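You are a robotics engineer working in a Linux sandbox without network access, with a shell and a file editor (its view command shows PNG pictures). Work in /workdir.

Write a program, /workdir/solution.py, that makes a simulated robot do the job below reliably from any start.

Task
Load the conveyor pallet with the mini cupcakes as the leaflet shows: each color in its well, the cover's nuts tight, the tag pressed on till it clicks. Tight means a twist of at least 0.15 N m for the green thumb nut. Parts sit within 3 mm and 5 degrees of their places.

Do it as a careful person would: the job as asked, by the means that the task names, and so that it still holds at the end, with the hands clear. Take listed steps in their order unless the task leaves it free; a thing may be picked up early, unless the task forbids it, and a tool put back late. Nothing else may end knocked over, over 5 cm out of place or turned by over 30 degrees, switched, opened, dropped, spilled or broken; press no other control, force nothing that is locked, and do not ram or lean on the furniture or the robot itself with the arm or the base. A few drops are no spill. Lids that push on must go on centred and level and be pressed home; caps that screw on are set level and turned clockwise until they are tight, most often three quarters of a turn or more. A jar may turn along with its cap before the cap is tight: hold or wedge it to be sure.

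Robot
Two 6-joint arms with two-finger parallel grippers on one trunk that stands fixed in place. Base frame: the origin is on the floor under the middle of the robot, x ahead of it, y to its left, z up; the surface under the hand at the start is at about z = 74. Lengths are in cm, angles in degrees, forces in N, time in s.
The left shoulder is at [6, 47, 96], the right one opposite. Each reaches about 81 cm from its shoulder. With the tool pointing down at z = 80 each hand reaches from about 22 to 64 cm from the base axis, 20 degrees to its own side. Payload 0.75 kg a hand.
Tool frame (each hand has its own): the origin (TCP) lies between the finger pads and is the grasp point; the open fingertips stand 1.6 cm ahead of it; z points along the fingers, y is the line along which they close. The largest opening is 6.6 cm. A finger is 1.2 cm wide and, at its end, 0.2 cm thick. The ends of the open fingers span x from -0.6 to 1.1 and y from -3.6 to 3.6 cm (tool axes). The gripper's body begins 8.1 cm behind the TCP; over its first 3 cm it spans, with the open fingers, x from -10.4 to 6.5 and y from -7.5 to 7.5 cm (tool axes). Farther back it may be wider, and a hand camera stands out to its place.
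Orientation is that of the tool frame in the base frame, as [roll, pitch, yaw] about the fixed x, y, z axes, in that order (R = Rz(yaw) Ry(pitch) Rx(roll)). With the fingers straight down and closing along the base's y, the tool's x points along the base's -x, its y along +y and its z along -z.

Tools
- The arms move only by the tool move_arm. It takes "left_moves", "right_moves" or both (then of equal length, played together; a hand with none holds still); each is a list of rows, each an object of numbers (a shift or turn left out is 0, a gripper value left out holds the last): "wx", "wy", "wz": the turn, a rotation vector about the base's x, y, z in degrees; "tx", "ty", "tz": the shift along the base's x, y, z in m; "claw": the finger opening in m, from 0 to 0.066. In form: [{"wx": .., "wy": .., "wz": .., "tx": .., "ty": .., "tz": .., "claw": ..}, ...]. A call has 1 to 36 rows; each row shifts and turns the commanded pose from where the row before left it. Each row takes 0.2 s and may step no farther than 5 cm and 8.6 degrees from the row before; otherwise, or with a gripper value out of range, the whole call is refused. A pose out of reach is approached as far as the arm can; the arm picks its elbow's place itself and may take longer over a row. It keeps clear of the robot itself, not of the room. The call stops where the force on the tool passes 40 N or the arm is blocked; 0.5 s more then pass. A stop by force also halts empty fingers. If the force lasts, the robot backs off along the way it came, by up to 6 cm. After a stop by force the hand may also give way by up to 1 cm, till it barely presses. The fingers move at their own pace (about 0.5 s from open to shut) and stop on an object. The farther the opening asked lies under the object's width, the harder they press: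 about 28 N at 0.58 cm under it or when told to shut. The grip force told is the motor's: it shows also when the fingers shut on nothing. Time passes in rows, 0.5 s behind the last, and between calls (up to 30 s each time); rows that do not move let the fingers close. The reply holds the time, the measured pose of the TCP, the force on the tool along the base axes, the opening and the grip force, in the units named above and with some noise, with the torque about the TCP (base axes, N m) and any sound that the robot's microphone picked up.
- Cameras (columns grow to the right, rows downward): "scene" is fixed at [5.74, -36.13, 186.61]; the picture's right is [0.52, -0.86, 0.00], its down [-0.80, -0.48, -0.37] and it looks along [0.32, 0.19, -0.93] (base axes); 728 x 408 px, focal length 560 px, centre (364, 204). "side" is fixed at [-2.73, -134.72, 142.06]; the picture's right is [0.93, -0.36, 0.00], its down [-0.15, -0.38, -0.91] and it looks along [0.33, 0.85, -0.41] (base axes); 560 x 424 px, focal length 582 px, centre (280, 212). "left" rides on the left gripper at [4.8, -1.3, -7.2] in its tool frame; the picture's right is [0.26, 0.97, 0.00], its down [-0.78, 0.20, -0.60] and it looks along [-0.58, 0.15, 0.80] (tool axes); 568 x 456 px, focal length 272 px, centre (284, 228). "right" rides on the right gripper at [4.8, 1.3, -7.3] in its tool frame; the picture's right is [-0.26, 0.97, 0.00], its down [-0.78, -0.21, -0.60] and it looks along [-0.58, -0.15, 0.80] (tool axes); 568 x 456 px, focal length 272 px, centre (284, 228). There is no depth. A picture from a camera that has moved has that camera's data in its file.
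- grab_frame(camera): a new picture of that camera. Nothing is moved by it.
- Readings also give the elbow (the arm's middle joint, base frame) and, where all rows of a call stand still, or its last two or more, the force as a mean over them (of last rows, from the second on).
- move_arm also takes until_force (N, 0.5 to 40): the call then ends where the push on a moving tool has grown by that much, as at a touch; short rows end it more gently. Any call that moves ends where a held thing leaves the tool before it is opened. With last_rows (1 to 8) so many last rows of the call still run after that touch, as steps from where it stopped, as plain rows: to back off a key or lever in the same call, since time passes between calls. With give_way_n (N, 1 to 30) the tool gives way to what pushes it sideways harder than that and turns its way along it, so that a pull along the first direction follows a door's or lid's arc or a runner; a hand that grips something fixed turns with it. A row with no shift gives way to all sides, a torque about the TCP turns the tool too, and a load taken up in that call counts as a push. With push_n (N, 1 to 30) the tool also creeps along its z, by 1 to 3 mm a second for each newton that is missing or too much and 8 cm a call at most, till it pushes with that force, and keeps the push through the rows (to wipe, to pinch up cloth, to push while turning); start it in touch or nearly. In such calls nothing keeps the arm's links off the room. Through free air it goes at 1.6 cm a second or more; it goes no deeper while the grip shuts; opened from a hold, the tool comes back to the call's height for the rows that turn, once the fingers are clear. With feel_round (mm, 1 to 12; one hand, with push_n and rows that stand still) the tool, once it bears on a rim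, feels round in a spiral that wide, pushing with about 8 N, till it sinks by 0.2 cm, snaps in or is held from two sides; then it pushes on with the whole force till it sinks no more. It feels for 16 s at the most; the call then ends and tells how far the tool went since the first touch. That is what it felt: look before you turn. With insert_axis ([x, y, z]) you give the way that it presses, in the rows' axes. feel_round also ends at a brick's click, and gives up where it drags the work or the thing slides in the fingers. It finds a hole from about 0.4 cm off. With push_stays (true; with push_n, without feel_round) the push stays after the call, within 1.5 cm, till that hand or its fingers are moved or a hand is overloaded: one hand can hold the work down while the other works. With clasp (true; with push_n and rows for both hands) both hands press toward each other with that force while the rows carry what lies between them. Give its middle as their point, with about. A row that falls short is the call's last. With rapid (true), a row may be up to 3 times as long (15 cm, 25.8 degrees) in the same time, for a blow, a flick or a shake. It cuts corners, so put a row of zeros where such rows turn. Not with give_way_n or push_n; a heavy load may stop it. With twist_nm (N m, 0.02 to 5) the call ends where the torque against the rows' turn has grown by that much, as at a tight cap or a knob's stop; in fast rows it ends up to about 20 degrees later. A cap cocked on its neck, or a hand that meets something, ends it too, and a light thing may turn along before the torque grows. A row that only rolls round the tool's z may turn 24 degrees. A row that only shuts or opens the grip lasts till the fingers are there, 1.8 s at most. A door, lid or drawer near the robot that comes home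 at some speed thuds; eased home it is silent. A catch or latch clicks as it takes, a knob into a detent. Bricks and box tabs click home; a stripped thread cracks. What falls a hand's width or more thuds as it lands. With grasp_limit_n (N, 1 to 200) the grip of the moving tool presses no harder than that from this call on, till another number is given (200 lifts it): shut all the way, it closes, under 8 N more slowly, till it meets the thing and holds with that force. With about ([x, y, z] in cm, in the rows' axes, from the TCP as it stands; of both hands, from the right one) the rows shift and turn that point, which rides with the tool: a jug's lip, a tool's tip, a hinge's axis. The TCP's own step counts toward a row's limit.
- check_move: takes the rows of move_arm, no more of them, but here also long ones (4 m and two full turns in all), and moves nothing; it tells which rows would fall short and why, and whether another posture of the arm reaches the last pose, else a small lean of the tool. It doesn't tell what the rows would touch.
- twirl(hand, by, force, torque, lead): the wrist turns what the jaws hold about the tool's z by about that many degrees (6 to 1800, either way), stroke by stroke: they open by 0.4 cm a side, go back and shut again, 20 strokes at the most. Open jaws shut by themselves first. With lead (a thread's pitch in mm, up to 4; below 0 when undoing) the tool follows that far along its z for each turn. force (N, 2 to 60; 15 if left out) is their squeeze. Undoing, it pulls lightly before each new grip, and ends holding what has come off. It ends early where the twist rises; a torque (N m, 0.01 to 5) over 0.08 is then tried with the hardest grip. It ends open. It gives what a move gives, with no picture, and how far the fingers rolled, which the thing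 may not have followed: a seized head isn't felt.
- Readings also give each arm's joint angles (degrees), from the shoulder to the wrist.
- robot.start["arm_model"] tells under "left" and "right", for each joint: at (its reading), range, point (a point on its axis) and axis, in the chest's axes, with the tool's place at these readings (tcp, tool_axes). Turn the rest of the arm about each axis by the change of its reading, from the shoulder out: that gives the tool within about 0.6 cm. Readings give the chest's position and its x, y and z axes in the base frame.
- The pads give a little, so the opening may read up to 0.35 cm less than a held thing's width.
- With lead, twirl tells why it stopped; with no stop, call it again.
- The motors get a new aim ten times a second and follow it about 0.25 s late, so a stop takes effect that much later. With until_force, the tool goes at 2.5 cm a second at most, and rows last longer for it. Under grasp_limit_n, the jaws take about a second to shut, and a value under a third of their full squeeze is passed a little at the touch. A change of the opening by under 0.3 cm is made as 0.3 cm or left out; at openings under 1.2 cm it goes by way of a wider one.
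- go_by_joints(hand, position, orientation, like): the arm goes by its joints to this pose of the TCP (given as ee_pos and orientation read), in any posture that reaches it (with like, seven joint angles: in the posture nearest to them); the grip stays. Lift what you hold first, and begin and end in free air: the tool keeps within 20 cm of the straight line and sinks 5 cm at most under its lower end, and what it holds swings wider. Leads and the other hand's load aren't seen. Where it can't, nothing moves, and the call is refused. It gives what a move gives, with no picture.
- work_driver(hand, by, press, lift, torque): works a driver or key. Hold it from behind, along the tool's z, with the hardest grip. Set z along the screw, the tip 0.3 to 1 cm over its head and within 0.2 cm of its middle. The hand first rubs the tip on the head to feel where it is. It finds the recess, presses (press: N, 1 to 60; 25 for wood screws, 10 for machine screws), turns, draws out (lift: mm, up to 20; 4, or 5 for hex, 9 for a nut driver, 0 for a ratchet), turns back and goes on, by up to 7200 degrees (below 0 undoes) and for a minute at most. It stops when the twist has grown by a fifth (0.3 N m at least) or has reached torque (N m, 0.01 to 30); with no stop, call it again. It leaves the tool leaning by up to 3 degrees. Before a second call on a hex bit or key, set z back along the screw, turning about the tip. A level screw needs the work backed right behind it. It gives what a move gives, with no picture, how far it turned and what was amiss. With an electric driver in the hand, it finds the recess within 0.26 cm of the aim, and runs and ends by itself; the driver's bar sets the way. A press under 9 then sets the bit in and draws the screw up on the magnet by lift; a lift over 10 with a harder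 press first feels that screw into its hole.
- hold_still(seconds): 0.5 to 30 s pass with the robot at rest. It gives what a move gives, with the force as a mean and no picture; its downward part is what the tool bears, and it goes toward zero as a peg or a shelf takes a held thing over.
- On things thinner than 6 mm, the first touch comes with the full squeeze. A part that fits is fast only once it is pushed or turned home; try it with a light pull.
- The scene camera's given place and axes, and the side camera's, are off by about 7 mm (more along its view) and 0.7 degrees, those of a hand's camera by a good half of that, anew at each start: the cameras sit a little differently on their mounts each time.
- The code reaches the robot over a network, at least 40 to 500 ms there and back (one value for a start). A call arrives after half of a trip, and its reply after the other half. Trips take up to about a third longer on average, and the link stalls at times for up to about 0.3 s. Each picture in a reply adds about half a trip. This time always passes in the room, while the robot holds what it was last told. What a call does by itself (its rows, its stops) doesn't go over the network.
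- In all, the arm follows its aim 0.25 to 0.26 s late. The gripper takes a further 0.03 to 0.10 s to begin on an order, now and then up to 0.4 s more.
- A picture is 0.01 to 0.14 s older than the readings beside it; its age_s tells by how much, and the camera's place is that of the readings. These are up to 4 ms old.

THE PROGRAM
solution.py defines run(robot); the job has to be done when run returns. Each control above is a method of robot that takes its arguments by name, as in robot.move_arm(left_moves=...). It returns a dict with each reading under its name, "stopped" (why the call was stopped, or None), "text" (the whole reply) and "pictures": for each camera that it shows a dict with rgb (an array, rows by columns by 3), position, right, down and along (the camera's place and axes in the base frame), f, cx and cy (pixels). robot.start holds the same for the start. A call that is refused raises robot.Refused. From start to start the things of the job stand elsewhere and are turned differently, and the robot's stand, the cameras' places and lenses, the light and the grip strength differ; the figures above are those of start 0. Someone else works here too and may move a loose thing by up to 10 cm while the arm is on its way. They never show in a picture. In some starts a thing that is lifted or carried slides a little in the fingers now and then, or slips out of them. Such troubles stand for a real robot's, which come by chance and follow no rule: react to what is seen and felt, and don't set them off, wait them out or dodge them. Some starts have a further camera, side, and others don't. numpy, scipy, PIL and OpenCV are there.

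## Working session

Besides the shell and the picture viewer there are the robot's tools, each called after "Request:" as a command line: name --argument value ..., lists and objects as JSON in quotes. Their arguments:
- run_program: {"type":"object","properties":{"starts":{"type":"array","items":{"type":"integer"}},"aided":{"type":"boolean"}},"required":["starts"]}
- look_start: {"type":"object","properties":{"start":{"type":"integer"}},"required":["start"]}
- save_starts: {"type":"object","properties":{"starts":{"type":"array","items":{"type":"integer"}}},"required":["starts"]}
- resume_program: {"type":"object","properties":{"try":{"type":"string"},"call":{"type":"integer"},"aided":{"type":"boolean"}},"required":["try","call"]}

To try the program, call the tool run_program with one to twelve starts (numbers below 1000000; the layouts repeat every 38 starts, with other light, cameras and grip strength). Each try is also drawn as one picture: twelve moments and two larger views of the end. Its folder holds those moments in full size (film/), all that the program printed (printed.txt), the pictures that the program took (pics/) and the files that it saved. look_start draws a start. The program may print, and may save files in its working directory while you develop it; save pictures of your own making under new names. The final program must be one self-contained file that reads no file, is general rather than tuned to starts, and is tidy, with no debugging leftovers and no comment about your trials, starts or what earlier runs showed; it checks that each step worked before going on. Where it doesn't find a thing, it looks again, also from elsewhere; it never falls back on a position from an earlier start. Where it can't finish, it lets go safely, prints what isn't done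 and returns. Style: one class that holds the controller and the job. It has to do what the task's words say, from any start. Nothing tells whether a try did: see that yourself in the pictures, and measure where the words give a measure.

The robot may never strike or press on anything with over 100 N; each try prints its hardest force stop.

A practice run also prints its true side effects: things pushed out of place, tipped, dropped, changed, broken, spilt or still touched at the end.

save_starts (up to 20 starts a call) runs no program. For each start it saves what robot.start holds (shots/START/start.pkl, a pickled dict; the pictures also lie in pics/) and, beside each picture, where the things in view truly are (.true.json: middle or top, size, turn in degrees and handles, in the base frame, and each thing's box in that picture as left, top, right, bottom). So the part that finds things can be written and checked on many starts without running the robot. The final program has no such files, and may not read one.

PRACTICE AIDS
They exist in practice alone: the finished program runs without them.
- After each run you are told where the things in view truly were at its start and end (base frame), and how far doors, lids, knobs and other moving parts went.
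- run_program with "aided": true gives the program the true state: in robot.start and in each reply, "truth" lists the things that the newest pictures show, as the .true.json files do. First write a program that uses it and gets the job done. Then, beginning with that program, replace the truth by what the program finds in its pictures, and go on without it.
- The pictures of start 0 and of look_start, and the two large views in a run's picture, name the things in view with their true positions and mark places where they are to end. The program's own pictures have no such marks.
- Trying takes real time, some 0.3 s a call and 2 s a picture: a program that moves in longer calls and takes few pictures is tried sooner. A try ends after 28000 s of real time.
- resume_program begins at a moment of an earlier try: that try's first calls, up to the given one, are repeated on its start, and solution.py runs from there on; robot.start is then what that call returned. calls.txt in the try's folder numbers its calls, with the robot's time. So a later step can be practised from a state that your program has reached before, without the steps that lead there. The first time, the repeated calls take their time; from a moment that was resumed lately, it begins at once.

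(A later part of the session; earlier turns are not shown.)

View /workdir/v/sc6.png

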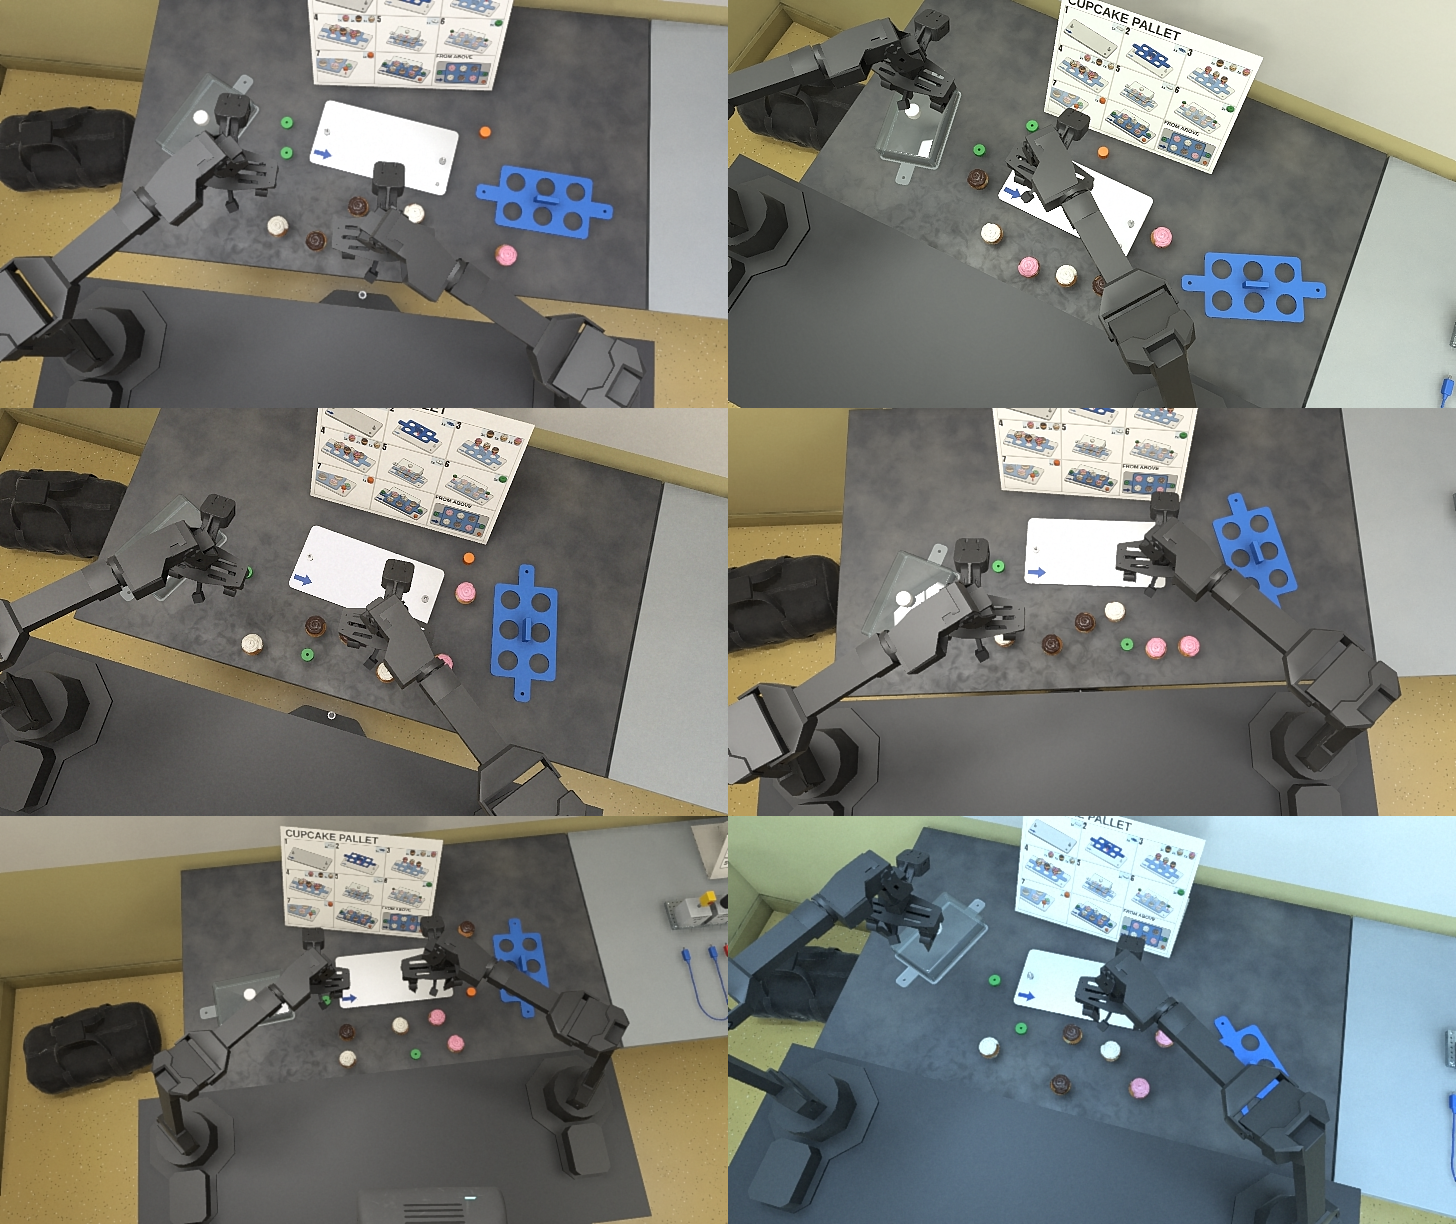

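Request:
look_start --start 2

```text
clock: 0.0
left_ee_pos: [42.98, 28.13, 98.08]
left_orientation: [179.4, -1.1, 179.9]
left_ft_force: [0.3, 0.6, 0.0]
left_moment: [-0.02, -0.04, 0.02]
left_grip_width: 6.6
left_grasp_force: 0.0
left_joint angles: [27.1, 13.0, 0.0, 88.2, -0.1, 80.0, 26.9]
left_elbow: [17.21, 41.29, 123.9]
right_ee_pos: [28.21, -6.03, 103.14]
right_orientation: [-179.0, -0.6, -179.6]
right_ft_force: [0.2, 0.4, -0.2]
right_moment: [-0.03, 0.03, -0.02]
right_grip_width: 6.6
right_grasp_force: 0.1
right_joint angles: [61.5, 22.7, 0.0, 64.0, 0.1, 94.5, 61.1]
right_elbow: [14.11, -32.0, 121.39]
chest position: [-0.0, -0.01, 96.0]
chest axes: [[1.0, 0.0, 0.0], [0.0, 1.0, 0.0], [0.0, 0.0, 1.0]]
pictures: runs/003_start2/pics/000_scene.png, runs/003_start2/pics/000_right.png, runs/003_start2/pics/000_left.png, runs/003_start2/pics/000_side.png
```

```bash
cd /workdir; python3 - <<'E'
from PIL import Image
W=Image.new('RGB',(364*5,204*6))
for i,s in enumerate(range(12,38)):
    W.paste(Image.open(f'/workdir/shots/{s}/pics/000_scene.png').resize((364,204),Image.LANCZOS),((i%5)*364,(i//5)*204))
W.save('v/rest.png')
im=Image.open('shots/2/pics/000_scene.png').crop((305,25,490,145)).resize((1480,960),Image.BICUBIC); im.save('v/leaf2.png')
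import pickle
for s in range(38):
    st=pickle.load(open(f'shots/{s}/start.pkl','rb'))
    print(s,st['left_ee_pos'],st['right_ee_pos'],{c:(p['rgb'].shape[:2],p['f']) for c,p in st['pictures'].items()},st['pictures']['scene']['position'], st['arm_model']['left']['point'][0])
E
```

```text
0 [33.17, 12.25, 100.83] [44.51, -28.99, 97.9] {'scene': ((408, 728), 560.5), 'right': ((456, 568), 272.2), 'left': ((456, 568), 272.2), 'side': ((424, 560), 582.5)} [  5.74 -36.13 186.61] [6.0, 47.0, -4.8]
1 [34.15, 9.06, 103.6] [37.08, -19.11, 99.48] {'scene': ((408, 728), 440.2), 'right': ((456, 568), 272.2), 'left': ((456, 568), 272.2), 'side': ((424, 560), 513.8)} [  5.41   2.2  188.62] [6.0, 47.0, -4.81]
2 [42.98, 28.13, 98.08] [28.21, -6.03, 103.14] {'scene': ((408, 728), 560.5), 'right': ((456, 568), 272.2), 'left': ((456, 568), 272.2), 'side': ((424, 560), 531.2)} [  0.39  11.37 221.95] [6.0, 47.0, -4.8]
3 [35.29, 22.44, 107.01] [28.65, -2.91, 107.12] {'scene': ((408, 728), 560.5), 'right': ((456, 568), 272.2), 'left': ((456, 568), 272.2), 'side': ((424, 560), 582.5)} [  0.68  -0.98 230.39] [6.0, 47.0, -4.8]
4 [39.3, 43.1, 97.27] [28.52, 2.09, 94.63] {'scene': ((408, 728), 560.5), 'right': ((456, 568), 272.2), 'left': ((456, 568), 272.2), 'side': ((424, 560), 582.5)} [ 30.92  -6.13 194.68] [6.0, 47.0, -4.8]
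5 [34.44, 7.8, 102.04] [30.1, -18.48, 107.18] {'scene': ((408, 728), 515.0), 'right': ((456, 568), 272.2), 'left': ((456, 568), 272.2), 'side': ((424, 560), 465.9)} [  1.2   -8.37 198.63] [6.0, 47.0, -4.8]
6 [36.07, 21.12, 104.59] [28.44, -4.56, 105.01] {'scene': ((408, 728), 522.3), 'right': ((456, 568), 272.2), 'left': ((456, 568), 272.2), 'side': ((424, 560), 582.5)} [ 18.56  -4.09 191.97] [6.0, 47.0, -4.8]
7 [39.72, 21.73, 101.92] [34.41, -7.26, 97.91] {'scene': ((408, 728), 560.5), 'right': ((456, 568), 272.2), 'left': ((456, 568), 272.2), 'side': ((424, 560), 548.3)} [  6.49 -29.6  193.92] [6.0, 47.0, -4.8]
8 [36.19, 20.79, 98.57] [33.46, -11.03, 99.12] {'scene': ((408, 728), 560.5), 'right': ((456, 568), 272.2), 'left': ((456, 568), 272.2), 'side': ((424, 560), 582.5)} [ 17.07 -12.51 195.73] [6.0, 47.0, -4.8]
9 [26.78, 11.12, 107.26] [37.55, -18.09, 97.22] {'scene': ((408, 728), 543.6), 'right': ((456, 568), 272.2), 'left': ((456, 568), 272.2), 'side': ((424, 560), 524.3)} [ 11.52  -6.59 194.55] [6.0, 47.0, -4.81]
10 [32.98, 12.72, 102.14] [32.64, -13.6, 103.04] {'scene': ((408, 728), 560.5), 'right': ((456, 568), 272.2), 'left': ((456, 568), 272.2), 'side': ((424, 560), 582.5)} [-11.7    7.36 224.31] [6.0, 47.0, -4.8]
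11 [37.92, 33.93, 104.01] [34.47, -7.13, 98.11] {'scene': ((408, 728), 518.3), 'right': ((456, 568), 272.2), 'left': ((456, 568), 272.2), 'side': ((424, 560), 528.8)} [ -3.08 -12.13 187.96] [6.0, 47.0, -4.8]
12 [36.61, 20.17, 103.02] [33.77, -10.09, 102.93] {'scene': ((408, 728), 437.6), 'right': ((456, 568), 272.2), 'left': ((456, 568), 272.2), 'side': ((424, 560), 582.5)} [ 64.61  -8.22 184.26] [6.0, 47.0, -4.8]
13 [28.36, 5.63, 104.29] [36.09, -20.88, 99.0] {'scene': ((408, 728), 560.5), 'right': ((456, 568), 272.2), 'left': ((456, 568), 272.2), 'side': ((424, 560), 523.0)} [ 12.46 -14.77 189.09] [6.0, 47.0, -4.8]
14 [27.02, 10.45, 106.1] [37.71, -17.89, 100.2] {'scene': ((408, 728), 535.6), 'right': ((456, 568), 272.2), 'left': ((456, 568), 272.2), 'side': ((424, 560), 582.5)} [ -3.24  -3.36 186.66] [6.0, 47.0, -4.8]
15 [35.85, 21.53, 105.32] [32.92, -12.55, 99.78] {'scene': ((408, 728), 560.5), 'right': ((456, 568), 272.2), 'left': ((456, 568), 272.2), 'side': ((424, 560), 504.4)} [ -2.17   6.44 185.74] [6.0, 47.0, -4.8]
16 [32.16, 14.67, 100.85] [33.3, -11.49, 99.66] {'scene': ((408, 728), 489.4), 'right': ((456, 568), 272.2), 'left': ((456, 568), 272.2), 'side': ((424, 560), 558.6)} [  8.13  24.08 191.55] [6.0, 47.0, -4.8]
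17 [33.74, 10.32, 97.09] [35.2, -22.6, 107.93] {'scene': ((408, 728), 560.5), 'right': ((456, 568), 272.2), 'left': ((456, 568), 272.2), 'side': ((424, 560), 582.5)} [-15.41 -12.79 211.27] [6.0, 47.0, -4.8]
18 [32.2, 14.79, 105.72] [31.8, -15.44, 102.94] {'scene': ((408, 728), 560.5), 'right': ((456, 568), 272.2), 'left': ((456, 568), 272.2), 'side': ((424, 560), 506.4)} [  3.11 -11.61 221.59] [6.0, 47.0, -4.8]
19 [36.09, 21.05, 99.15] [38.6, -15.6, 94.92] {'scene': ((408, 728), 560.5), 'right': ((456, 568), 272.2), 'left': ((456, 568), 272.2), 'side': ((424, 560), 472.9)} [ -8.74 -13.61 224.44] [6.0, 47.0, -4.8]
20 [36.53, 20.25, 102.3] [27.4, -9.19, 105.52] {'scene': ((408, 728), 560.5), 'right': ((456, 568), 272.2), 'left': ((456, 568), 272.2), 'side': ((424, 560), 488.7)} [-10.61   5.9  222.68] [6.0, 47.0, -4.8]
21 [44.25, 38.1, 97.46] [28.49, -4.44, 106.49] {'scene': ((408, 728), 560.5), 'right': ((456, 568), 272.2), 'left': ((456, 568), 272.2), 'side': ((424, 560), 582.5)} [  6.92  -2.08 190.51] [6.0, 47.0, -4.8]
22 [37.8, 25.89, 104.42] [34.38, -7.49, 99.36] {'scene': ((408, 728), 455.0), 'right': ((456, 568), 272.2), 'left': ((456, 568), 272.2), 'side': ((424, 560), 582.5)} [ 14.72  15.19 184.37] [6.0, 47.0, -4.8]
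23 [31.09, 16.98, 107.63] [33.47, -11.02, 104.79] {'scene': ((408, 728), 508.5), 'right': ((456, 568), 272.2), 'left': ((456, 568), 272.2), 'side': ((424, 560), 560.9)} [ 12.07 -11.41 186.71] [6.0, 47.0, -4.8]
24 [32.19, 14.59, 104.33] [32.64, -13.53, 102.26] {'scene': ((408, 728), 551.0), 'right': ((456, 568), 272.2), 'left': ((456, 568), 272.2), 'side': ((424, 560), 580.6)} [ 22.04  -2.29 199.7 ] [6.0, 47.0, -4.8]
25 [34.11, 24.29, 105.15] [32.85, -12.82, 103.86] {'scene': ((408, 728), 514.3), 'right': ((456, 568), 272.2), 'left': ((456, 568), 272.2), 'side': ((424, 560), 582.5)} [ 13.19  -7.78 199.34] [6.0, 47.0, -4.8]
26 [31.19, 16.86, 106.19] [33.08, -12.23, 104.01] {'scene': ((408, 728), 560.5), 'right': ((456, 568), 272.2), 'left': ((456, 568), 272.2), 'side': ((424, 560), 582.5)} [  2.3    3.37 225.57] [6.0, 47.0, -4.8]
27 [41.45, 31.68, 105.18] [34.04, -8.96, 98.56] {'scene': ((408, 728), 560.5), 'right': ((456, 568), 272.2), 'left': ((456, 568), 272.2), 'side': ((424, 560), 506.4)} [ 12.01 -12.82 194.29] [6.0, 47.0, -4.8]
28 [38.8, 15.13, 94.84] [32.29, -14.35, 104.05] {'scene': ((408, 728), 560.5), 'right': ((456, 568), 272.2), 'left': ((456, 568), 272.2), 'side': ((424, 560), 546.1)} [  5.75 -34.48 189.86] [6.0, 47.0, -4.8]
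29 [34.59, 7.17, 98.7] [35.64, -21.77, 103.18] {'scene': ((408, 728), 560.5), 'right': ((456, 568), 272.2), 'left': ((456, 568), 272.2), 'side': ((424, 560), 582.5)} [ -5.36  13.01 220.72] [6.0, 47.0, -4.8]
30 [34.21, 8.81, 103.18] [26.0, -12.78, 107.94] {'scene': ((408, 728), 509.9), 'right': ((456, 568), 272.2), 'left': ((456, 568), 272.2), 'side': ((424, 560), 582.5)} [ 77.77  -5.74 185.66] [6.0, 47.0, -4.8]
31 [33.22, 12.04, 101.0] [35.93, -21.38, 102.08] {'scene': ((408, 728), 560.5), 'right': ((456, 568), 272.2), 'left': ((456, 568), 272.2), 'side': ((424, 560), 582.5)} [ -3.81 -49.41 217.75] [6.0, 47.0, -4.8]
32 [33.42, 11.53, 99.03] [36.31, -20.64, 102.33] {'scene': ((408, 728), 515.7), 'right': ((456, 568), 272.2), 'left': ((456, 568), 272.2), 'side': ((424, 560), 478.6)} [ 50.04  -9.67 192.75] [6.0, 47.0, -4.81]
33 [45.17, 29.14, 97.55] [33.12, -12.11, 104.65] {'scene': ((408, 728), 560.5), 'right': ((456, 568), 272.2), 'left': ((456, 568), 272.2), 'side': ((424, 560), 556.0)} [ 16.62  37.26 212.34] [6.0, 47.0, -4.81]
34 [36.47, 26.41, 99.87] [33.38, -11.31, 103.33] {'scene': ((408, 728), 499.3), 'right': ((456, 568), 272.2), 'left': ((456, 568), 272.2), 'side': ((424, 560), 574.0)} [ 27.22   2.87 192.05] [6.0, 47.0, -4.8]
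35 [28.17, 6.83, 107.18] [42.67, -28.06, 99.92] {'scene': ((408, 728), 560.5), 'right': ((456, 568), 272.2), 'left': ((456, 568), 272.2), 'side': ((424, 560), 505.5)} [ -4.07 -29.76 219.75] [6.0, 47.0, -4.8]
36 [45.04, 32.72, 98.13] [34.68, -5.69, 97.18] {'scene': ((408, 728), 487.6), 'right': ((456, 568), 272.2), 'left': ((456, 568), 272.2), 'side': ((424, 560), 582.5)} [ 13.89  18.39 189.07] [6.0, 47.0, -4.8]
37 [32.5, 14.08, 105.34] [35.21, -22.55, 105.38] {'scene': ((408, 728), 516.5), 'right': ((456, 568), 272.2), 'left': ((456, 568), 272.2), 'side': ((424, 560), 581.9)} [ 16.77 -10.59 187.85] [6.0, 47.0, -4.8]
```

View /workdir/v/rest.png

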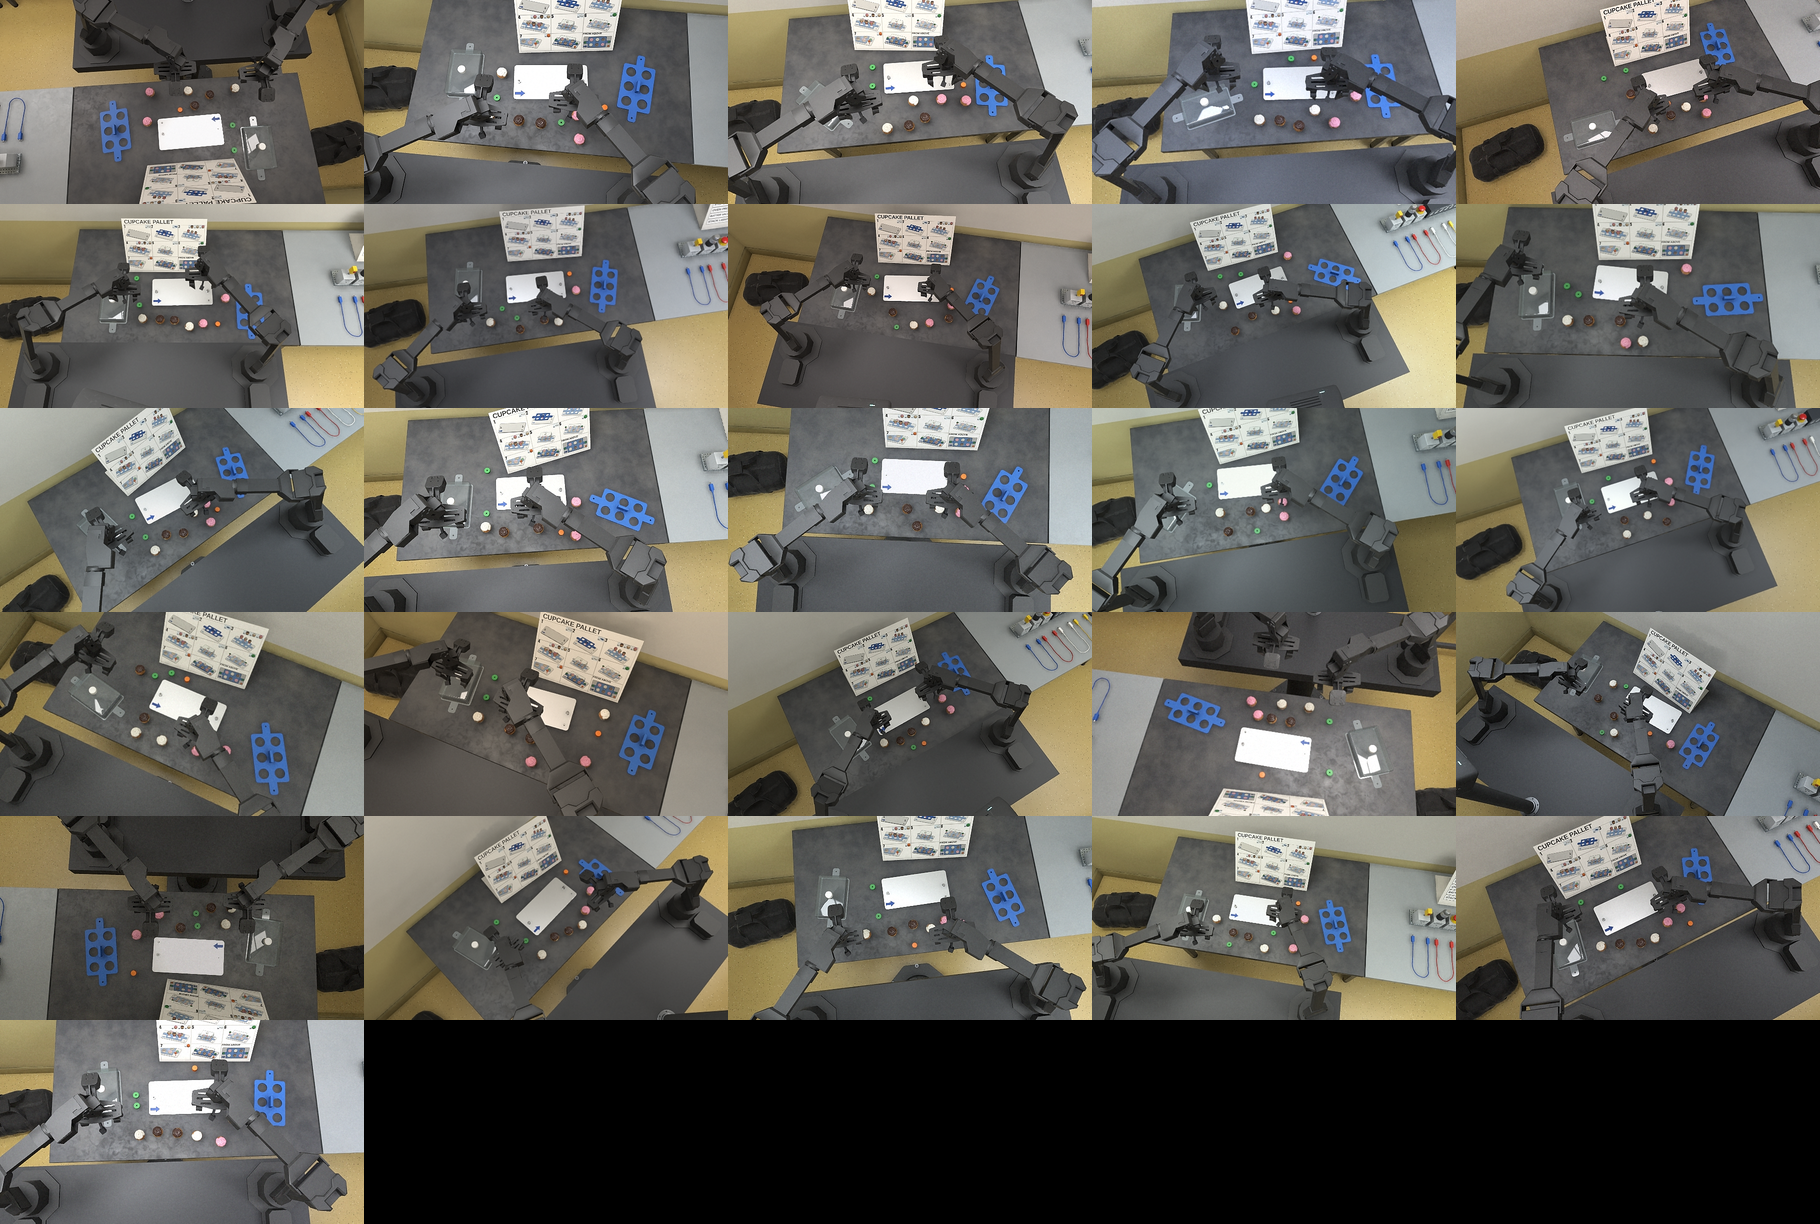

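View /workdir/v/leaf2.png

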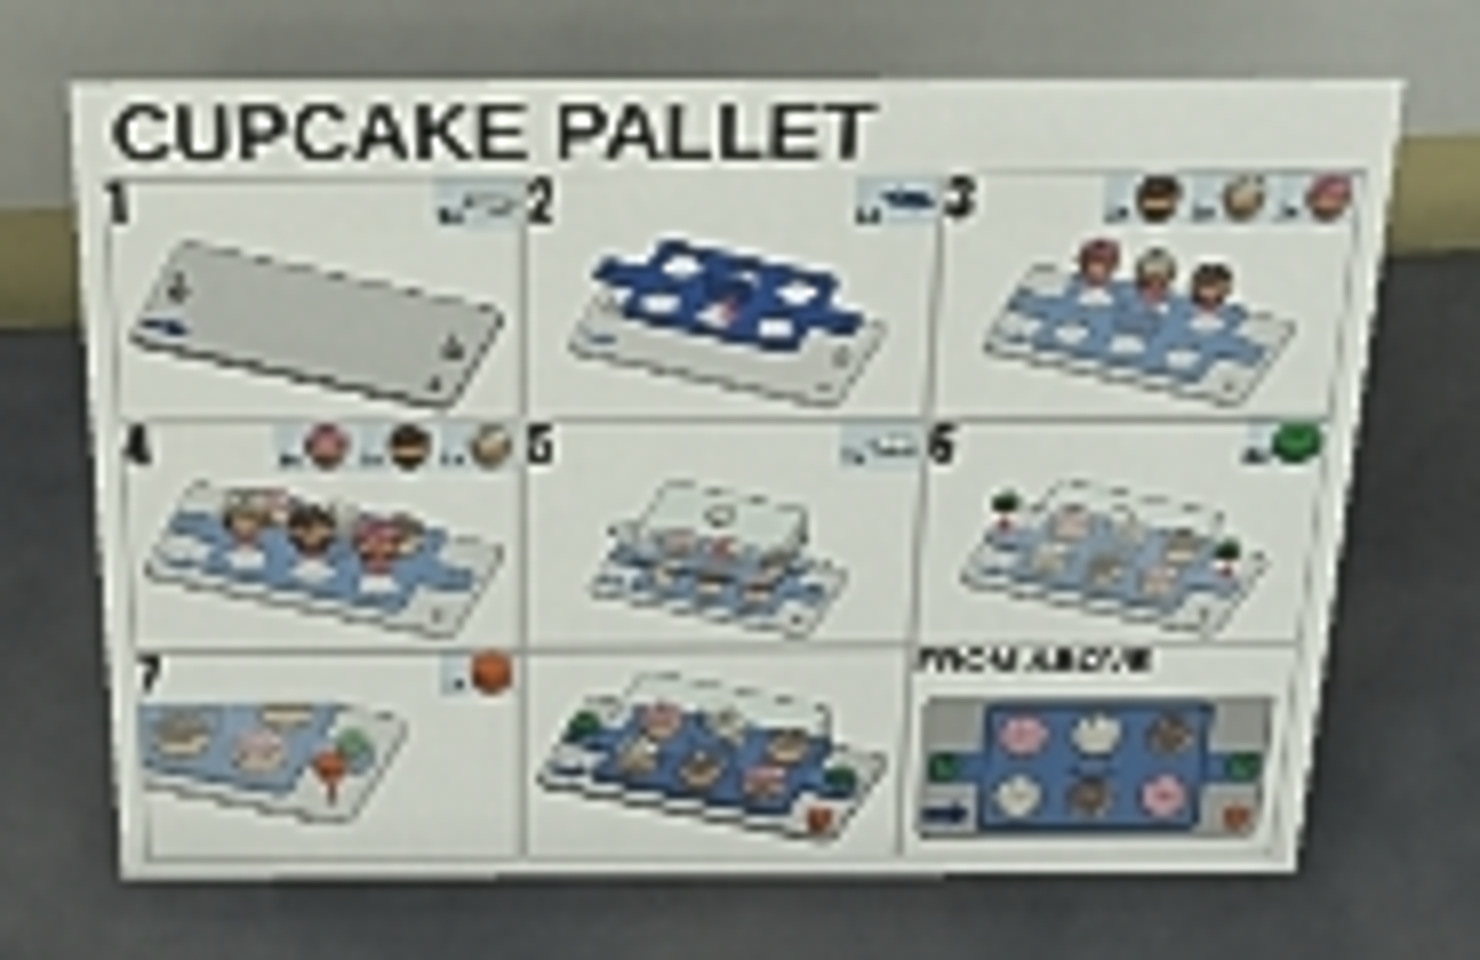

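```bash
cd /workdir; cat > lib0.py <<'E'
import numpy as np, json, pickle, cv2
def load(s): return pickle.load(open(f'/workdir/shots/{s}/start.pkl','rb'))
def truth(s):
    d=[]
    for c in ['scene','side','left','right']:
        try: t=json.load(open(f'/workdir/shots/{s}/pics/000_{c}.true.json'))['things']
        except: continue
        if len(t)>len(d): d=t
    return d
def proj(p,P):
    P=np.asarray(P,float)-p['position']
    z=P@p['along']
    return np.stack([p['cx']+p['f']*(P@p['right'])/z,p['cy']+p['f']*(P@p['down'])/z],-1)
def rect(p,o,ex,ey,w,h,res):
    u,v=np.meshgrid((np.arange(int(w*res))+.5)/res,(np.arange(int(h*res))+.5)/res)
    P=np.asarray(o)+u[...,None]*np.asarray(ex)+v[...,None]*np.asarray(ey)
    q=proj(p,P).astype(np.float32)
    return cv2.remap(p['rgb'],q[...,0]-.5,q[...,1]-.5,cv2.INTER_CUBIC)
E
python3 - <<'E'
from lib0 import *
from PIL import Image
ims=[]
for s in range(38):
    st=load(s)
    T=truth(s)
    P=[t for t in T if t['name']=='conveyor pallet'][0]
    L=[t for t in T if 'leaflet' in t['name']]
    if L: c=np.array(L[0]['centre']); a=np.radians(L[0]['yaw'])
    else: c=np.array([P['centre'][0]+27,P['centre'][1],87.3]); a=-np.pi/2
    ex=np.array([np.cos(a),np.sin(a),0]); n=np.array([-np.sin(a),np.cos(a),0])
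    up=n*np.sin(np.radians(28))+np.array([0,0,np.cos(np.radians(28))])
    o=c-n*2-ex*32+up*5
    im=rect(st['pictures']['scene'],o,ex,-up,64,26,5.6)
    cv2.putText(im,str(s),(2,14),0,.5,(255,0,0),2)
    ims.append(im)
h,w=ims[0].shape[:2]
W=np.zeros((h*8,w*5,3),np.uint8)
for i,im in enumerate(ims): W[(i//5)*h:(i//5+1)*h,(i%5)*w:(i%5+1)*w]=im
Image.fromarray(W).save('v/leafs.png')
E
```

```text
(no output)
```

View /workdir/v/leafs.png

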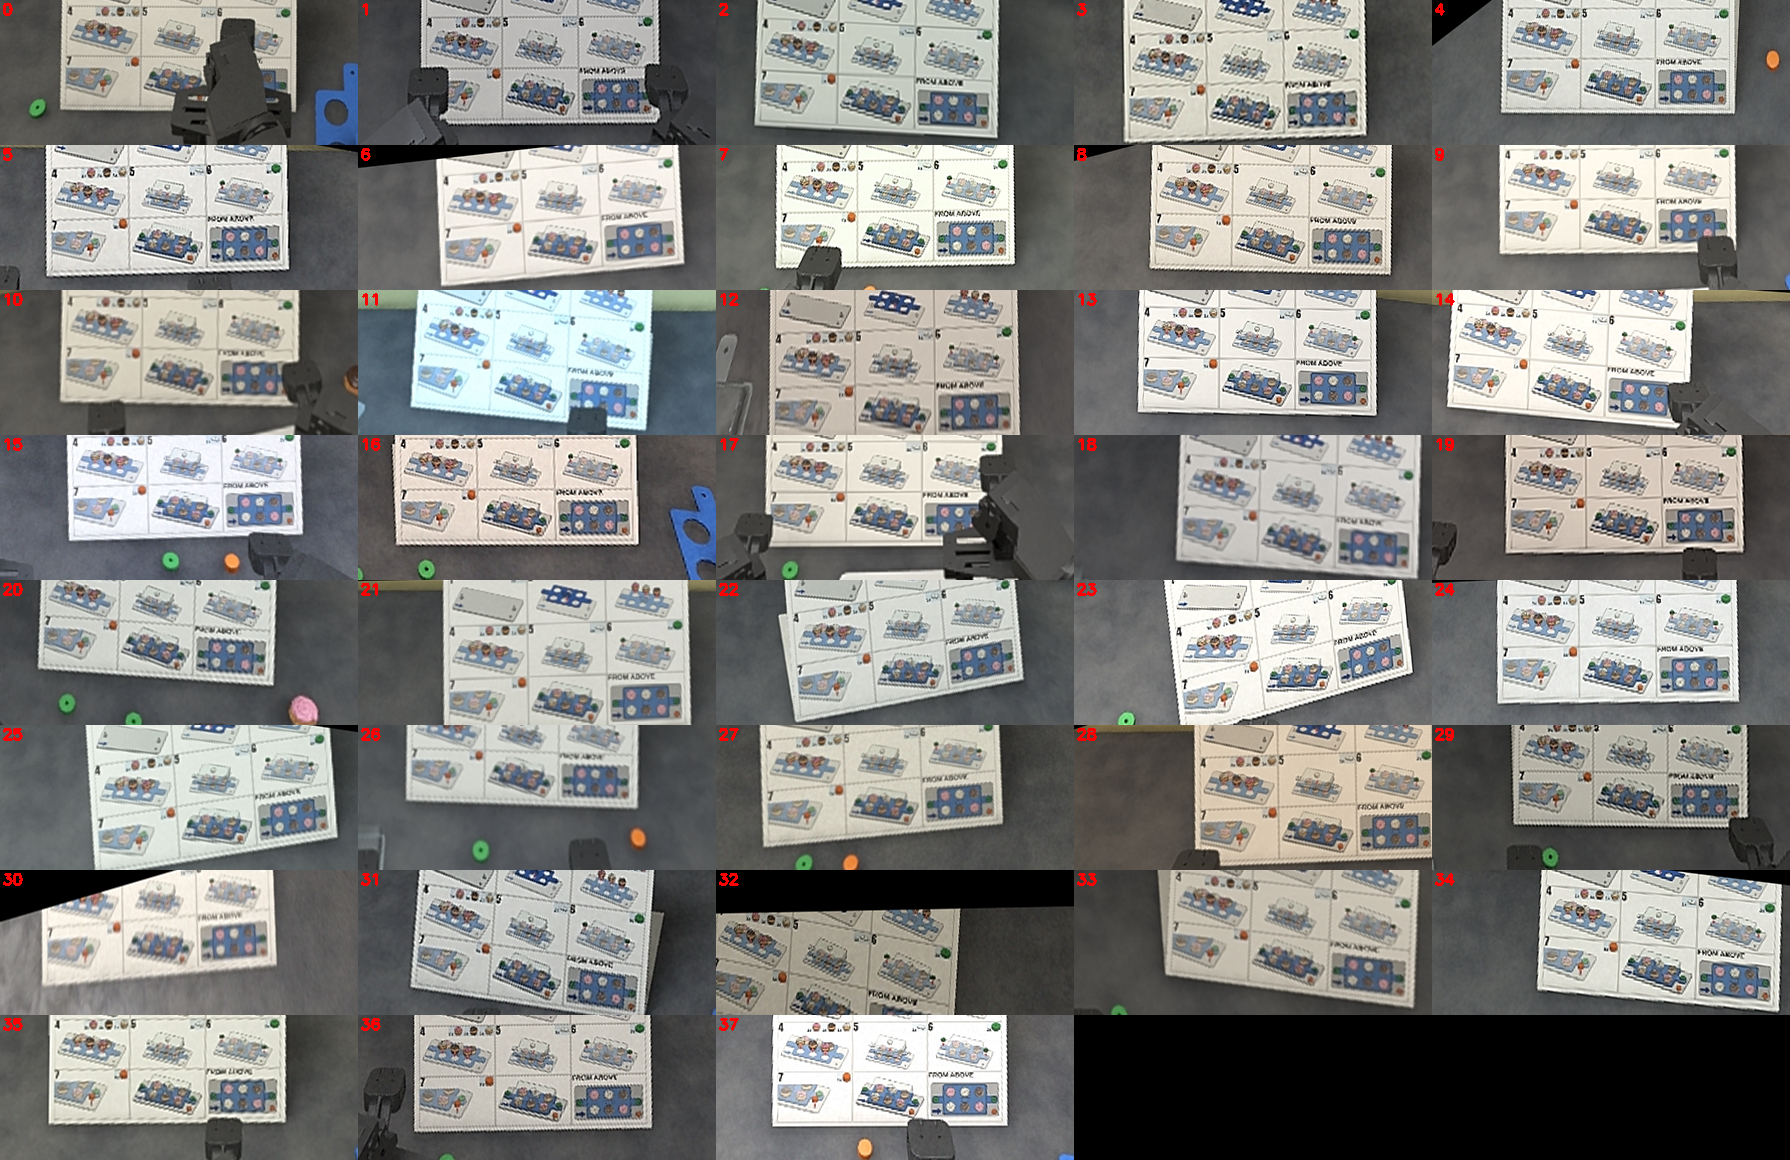

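View /workdir/runs/003_start2/pics/000_scene.png

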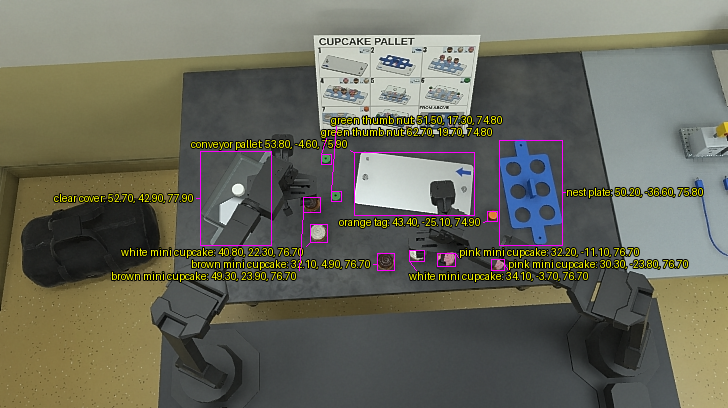

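```bash
cd /workdir; cat > solution.py <<'E'
import numpy as np, pickle
from scipy.spatial.transform import Rotation as Ro
DOWN=np.diag([-1.,1,-1])
def Rz(a): return Ro.from_euler('z',a,degrees=True).as_matrix()
def Ry(a): return Ro.from_euler('y',a,degrees=True).as_matrix()
def run(robot):
    last=[robot.start]; log=[]
    print(robot.start.get('truth'))
    cmd={}
    for h in ('left','right'):
        cmd[h]=[np.array(robot.start[h+'_ee_pos']),Ro.from_euler('xyz',robot.start[h+'_orientation'],degrees=True).as_matrix()]
    def go(h,p,R,claw=None,still=2):
        p0,R0=cmd[h]
        d=np.array(p)-p0; w=Ro.from_matrix(R@R0.T).as_rotvec(degrees=True)
        n=int(max(1,np.ceil(np.linalg.norm(d)/3),np.ceil(np.linalg.norm(w)/8)))
        rows=[dict(tx=d[0]/n/100,ty=d[1]/n/100,tz=d[2]/n/100,wx=w[0]/n,wy=w[1]/n,wz=w[2]/n) for i in range(n)]+[dict(tx=0.0)]*still
        if claw is not None: rows[0]=dict(rows[0],claw=claw)
        r=robot.move_arm(**{h+'_moves':rows})
        cmd[h]=[np.array(p,float),R]
        print('GO',h,p,np.round(Ro.from_matrix(R).as_euler('xyz',degrees=True),1),'->',r['clock'],r[h+'_ee_pos'],r[h+'_orientation'],r[h+'_ft_force'],r['stopped'],list(r['pictures']))
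        last[0]=r
        return r
    def pic(c):
        r=robot.grab_frame(camera=c)
        log.append((c,r['pictures'][c],{k:v for k,v in last[0].items() if k!='pictures'}))
        return r
    r=go('left',[30,35,100],DOWN); print(r['text']); print(r.keys())
    r=go('right',[35,-13,100],DOWN)
    r=pic('right'); print(r['text']); print(r.keys())
    go('right',[35,-13,90],DOWN); pic('right')
    go('right',[44,-27,84],DOWN); pic('right')
    go('right',[41,-27,80],DOWN); pic('right')
    go('right',[41,-27,92],DOWN); pic('right')
    go('right',[46,-48,92],DOWN); pic('right')
    go('right',[50,-48,84],Rz(-90)@DOWN); pic('right')
    go('right',[46,-35,90],DOWN)
    go('right',[45,-34,88],Ry(-50)@DOWN); pic('right')
    go('right',[52,-27,92],Ry(-20)@DOWN); pic('right')
    go('right',[35,-35,100],DOWN)
    go('left',[40,21,95],DOWN); pic('left')
    go('left',[45,21,88],DOWN); pic('left')
    go('left',[45,5,88],DOWN); pic('left')
    go('left',[45,5,80],DOWN); pic('left')
    go('left',[45,5,90],DOWN); 
    go('left',[27,8,90],DOWN); pic('left')
    go('left',[27,8,83],DOWN); pic('left')
    go('left',[30,35,100],DOWN); pic('scene'); pic('side')
    pickle.dump(log,open('log.pkl','wb'))
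E
```

```text
(no output)
```

Request:
run_program --starts '[0]' --aided true

```text
start 0: the program ran to its end; ended at 52 s after 37 calls; force stops 0; side effects: none; picture: runs/004_start0/film.png
truly, at the start (base frame, cm): conveyor pallet middle [46.6, -13.2, 75.9], turned -92.0 degrees; nest plate middle [54.9, -48.5, 75.8], turned -1.0 degrees; pink mini cupcake middle [26.2, -24.6, 76.7], turned 78.0 degrees; white mini cupcake middle [30.4, 8.5, 76.7], turned -110.0 degrees; brown mini cupcake middle [31.6, -7.5, 76.7], turned 3.0 degrees; white mini cupcake middle [26.0, -15.6, 76.7], turned -24.0 degrees; brown mini cupcake middle [24.4, -7.2, 76.7], turned 57.0 degrees; pink mini cupcake middle [39.6, -34.6, 76.7], turned 11.0 degrees; clear cover middle [51.0, 21.6, 77.9], turned -180.0 degrees; green thumb nut middle [50.6, 10.1, 74.8], turned -112.0 degrees; green thumb nut middle [60.9, 7.7, 74.8], turned 64.0 degrees; orange tag middle [48.7, -33.9, 74.9], turned 44.0 degrees; cupcake pallet leaflet middle [71.0, -16.9, 87.3], turned -89.0 degrees
truly, at the end (base frame, cm): conveyor pallet middle [46.6, -13.2, 75.9], turned -92.0 degrees; nest plate middle [54.9, -48.5, 75.8], turned -1.0 degrees; pink mini cupcake middle [26.2, -24.6, 76.7], turned 78.0 degrees; white mini cupcake middle [30.4, 8.5, 76.7], turned -110.0 degrees; brown mini cupcake middle [31.6, -7.5, 76.7], turned 3.0 degrees; white mini cupcake middle [26.0, -15.6, 76.7], turned -24.0 degrees; brown mini cupcake middle [24.4, -7.2, 76.7], turned 57.0 degrees; pink mini cupcake middle [39.6, -34.6, 76.7], turned 11.0 degrees; clear cover middle [51.0, 21.6, 77.9], turned -180.0 degrees; green thumb nut middle [50.6, 10.1, 74.8], turned -112.0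 degrees; green thumb nut middle [60.9, 7.7, 74.8], turned 64.0 degrees; orange tag middle [48.7, -33.9, 74.9], turned 44.0 degrees; cupcake pallet leaflet middle [71.0, -16.9, 87.3], turned -89.0 degrees
t_ft_force', 'right_mean force', 'right_moment', 'right_grip_width', 'right_grasp_force', 'right_joint angles', 'right_elbow', "left joints allow a turn about the tool's z of", 'chest position', 'chest axes', 'truth', 'pictures'])
GO right [35, -13, 100] [180.   0. 180.] -> 5.2 [34.91, -13.23, 100.0] [-179.5, 0.2, -179.9] [-5.2, -6.2, -3.3] None []
taken
dict_keys(['stopped', 'text', 'taken', 'truth', 'pictures'])
GO right [35, -13, 90] [180.   0. 180.] -> 7.4 [35.06, -13.03, 90.51] [179.9, 0.7, -179.9] [1.3, 1.0, 3.4] None []
GO right [44, -27, 84] [180.   0. 180.] -> 10.0 [43.92, -27.02, 84.56] [179.9, 0.7, 179.7] [2.4, 1.0, 2.7] None []
GO right [41, -27, 80] [180.   0. 180.] -> 11.8 [41.09, -27.08, 80.73] [179.8, 0.8, 180.0] [1.4, -0.1, 2.5] None []
GO right [41, -27, 92] [180.   0. 180.] -> 14.0 [40.68, -27.32, 91.36] [-179.2, -0.9, 179.9] [0.2, -0.2, -4.7] None []
GO right [46, -48, 92] [180.   0. 180.] -> 17.0 [45.51, -47.83, 92.13] [179.6, 0.0, 179.7] [-7.2, 0.9, -1.0] None []
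GO right [50, -48, 84] [-180.    0.   90.] -> 20.8 [49.39, -47.96, 84.13] [-179.4, 1.3, 90.2] [-7.7, -0.6, 1.4] None []
GO right [46, -35, 90] [180.   0. 180.] -> 24.6 [45.5, -35.2, 89.28] [-179.9, -0.9, 179.3] [0.7, 0.7, -4.8] None []
GO right [45, -34, 88] [180.  50. 180.] -> 27.2 [45.1, -34.1, 88.53] [179.5, 50.7, -179.9] [1.0, 0.5, 3.9] None []
GO right [52, -27, 92] [180.  20. 180.] -> 29.6 [51.56, -26.93, 91.86] [179.9, 19.7, -179.8] [-7.7, -3.8, -1.4] None []
GO right [35, -35, 100] [180.   0. 180.] -> 32.4 [35.04, -34.85, 100.14] [179.9, 0.2, 179.9] [7.0, 3.8, 1.3] None []
GO left [40, 21, 95] [180.   0. 180.] -> 34.7 [39.79, 21.27, 95.2] [-179.6, -0.2, 179.9] [-5.9, 5.8, -1.6] None []
GO left [45, 21, 88] [180.   0. 180.] -> 36.7 [44.43, 21.12, 88.17] [-179.8, -0.4, -179.9] [-8.3, 4.3, 0.2] None []
GO left [45, 5, 88] [180.   0. 180.] -> 39.3 [44.8, 5.27, 87.82] [-179.9, -0.2, 179.7] [-11.4, 12.6, -1.1] None []
GO left [45, 5, 80] [180.   0. 180.] -> 41.3 [44.89, 5.12, 80.21] [-179.5, 0.2, 179.8] [0.5, 0.8, 2.5] None []
GO left [45, 5, 90] [180.   0. 180.] -> 43.5 [44.78, 5.34, 88.29] [178.9, -1.3, 179.9] [-0.3, 1.9, -4.7] None []
GO left [27, 8, 90] [180.   0. 180.] -> 46.0 [27.05, 8.15, 89.6] [179.4, -0.1, 179.9] [4.8, -8.8, -0.3] None []
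GO left [27, 8, 83] [180.   0. 180.] -> 48.0 [27.06, 8.03, 83.69] [-179.4, 0.6, 179.8] [0.9, -1.2, 2.9] None []
GO left [30, 35, 100] [180.   0. 180.] -> 51.6 [29.75, 34.87, 100.14] [-179.7, -0.5, 180.0] [0.1, -2.3, -3.2] None []
```

```bash
cd /workdir; ls -R runs/004_start0 | head -80; head -c 3500 runs/004_start0/printed.txt | tail -c 1900; cat runs/004_start0/calls.txt | head -8 | cut -c1-300
```

```text
runs/004_start0:
calls.txt
film
film.png
log.pkl
pics
printed.txt
solution.py

runs/004_start0/film:
00_0s.png
01_5s.png
02_10s.png
03_17s.png
04_25s.png
05_30s.png
06_30s.png
07_35s.png
08_41s.png
09_48s.png
10_52s.png
11_52s.png

runs/004_start0/pics:
000_left.json
000_left.png
000_right.json
000_right.png
000_scene.json
000_scene.png
000_side.json
000_side.png
004_right.json
004_right.png
006_right.json
006_right.png
008_right.json
008_right.png
011_right.json
011_right.png
013_right.json
013_right.png
016_right.json
016_right.png
018_right.json
018_right.png
022_right.json
022_right.png
025_right.json
025_right.png
029_left.json
029_left.png
031_left.json
031_left.png
033_left.json
033_left.png
036_left.json
036_left.png
039_left.json
039_left.png
042_left.json
042_left.png
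044_scene.json
044_scene.png
045_side.json
045_side.png
yaw': 44.0, 'tilt': 0, 'foot_top_z': [74.0, 75.8]}, {'name': 'cupcake pallet leaflet', 'centre': [71.0, -16.9, 87.3], 'size': [42.0, 19.3, 26.5], 'yaw': -89.0, 'tilt': 0, 'foot_top_z': [74.0, 100.5]}]
GO left [30, 35, 100] [180.   0. 180.] -> 2.6 [30.0, 34.85, 100.4] [-179.4, 0.0, 179.9] [5.1, -2.8, 1.5] None []
clock: 2.6
left_ee_pos: [30.0, 34.85, 100.4]
left_orientation: [-179.4, 0.0, 179.9]
left_ft_force: [5.1, -2.8, 1.5]
left_mean force: [4.73, -3.27, 2.01]
left_moment: [0.06, 0.11, 0.06]
left_grip_width: 6.59
left_grasp_force: 0.1
left_joint angles: [26.5, -16.0, 0.0, 117.7, 0.5, 78.1, 26.2]
left_elbow: [3.7, 48.1, 126.49]
right_ee_pos: [44.52, -28.96, 97.89]
right_orientation: [-179.5, -1.1, -179.7]
right_ft_force: [3.2, 1.9, 1.2]
right_mean force: [3.11, 1.17, 1.11]
right_moment: [-0.12, 0.02, -0.02]
right_grip_width: 6.59
right_grasp_force: 0.1
right_joint angles: [25.1, 14.9, 0.0, 85.9, 0.0, 80.5, 24.8]
right_elbow: [18.19, -41.29, 123.49]
left joints allow a turn about the tool's z of: [200.0, -150.0]
chest position: [0.02, 0.01, 96.02]
chest axes: [[1.0, 0.0, 0.0], [0.0, 1.0, 0.0], [0.0, 0.0, 1.0]]
dict_keys(['stopped', 'text', 'clock', 'left_ee_pos', 'left_orientation', 'left_ft_force', 'left_mean force', 'left_moment', 'left_grip_width', 'left_grasp_force', 'left_joint angles', 'left_elbow', 'right_ee_pos', 'right_orientation', 'right_ft_force', 'right_mean force', 'right_moment', 'right_grip_width', 'right_grasp_force', 'right_joint angles', 'right_elbow', "left joints allow a turn about the tool's z of", 'chest position', 'chest axes', 'truth', 'pictures'])
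GO right [35, -13, 100] [180.   0. 180.] -> 5.2 [34.91, -13.23, 100.0] [-179.5, 0.2, -179.9] [-5.2, -6.2, -3.3] None []
taken
dict_keys(['stopped', 'text', 'taken', 'truth', 'pictures'])
GO right [35, -13, 90] [180.   0. 180.] -> 7.4 [35.06, -13.03, 90.51] [179.9, 0.7, -179.9] [1.3, 1.0, 3.4] None [1 2.6 s move_arm
2 5.2 s move_arm
3 5.4 s grab_frame
4 7.4 s move_arm
5 7.6 s grab_frame
6 10.0 s move_arm
7 10.2 s grab_frame
8 11.8 s move_arm
```

```bash
cd /workdir; cat > mont.py <<'E'
import sys,glob,os
from PIL import Image, ImageDraw
def mont(files,out,cols=3,scale=1.0):
    ims=[Image.open(f).convert('RGB') for f in files]
    w=int(max(i.width for i in ims)*scale);h=int(max(i.height for i in ims)*scale)
    W=Image.new('RGB',(w*cols,h*((len(ims)+cols-1)//cols)))
    for k,(i,f) in enumerate(zip(ims,files)):
        i=i.resize((int(i.width*scale),int(i.height*scale)),Image.LANCZOS)
        ImageDraw.Draw(i).text((3,3),os.path.basename(f),fill=(255,255,0))
        W.paste(i,((k%cols)*w,(k//cols)*h))
    W.save(out)
if __name__=='__main__':
    mont(sys.argv[4:],sys.argv[1],int(sys.argv[2]),float(sys.argv[3]))
E
python3 mont.py v/a.png 3 1 $(ls runs/004_start0/pics/*right.png | tail -9); python3 mont.py v/b.png 3 1 $(ls runs/004_start0/pics/*left.png | tail -6)
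```

```text
(no output)
```

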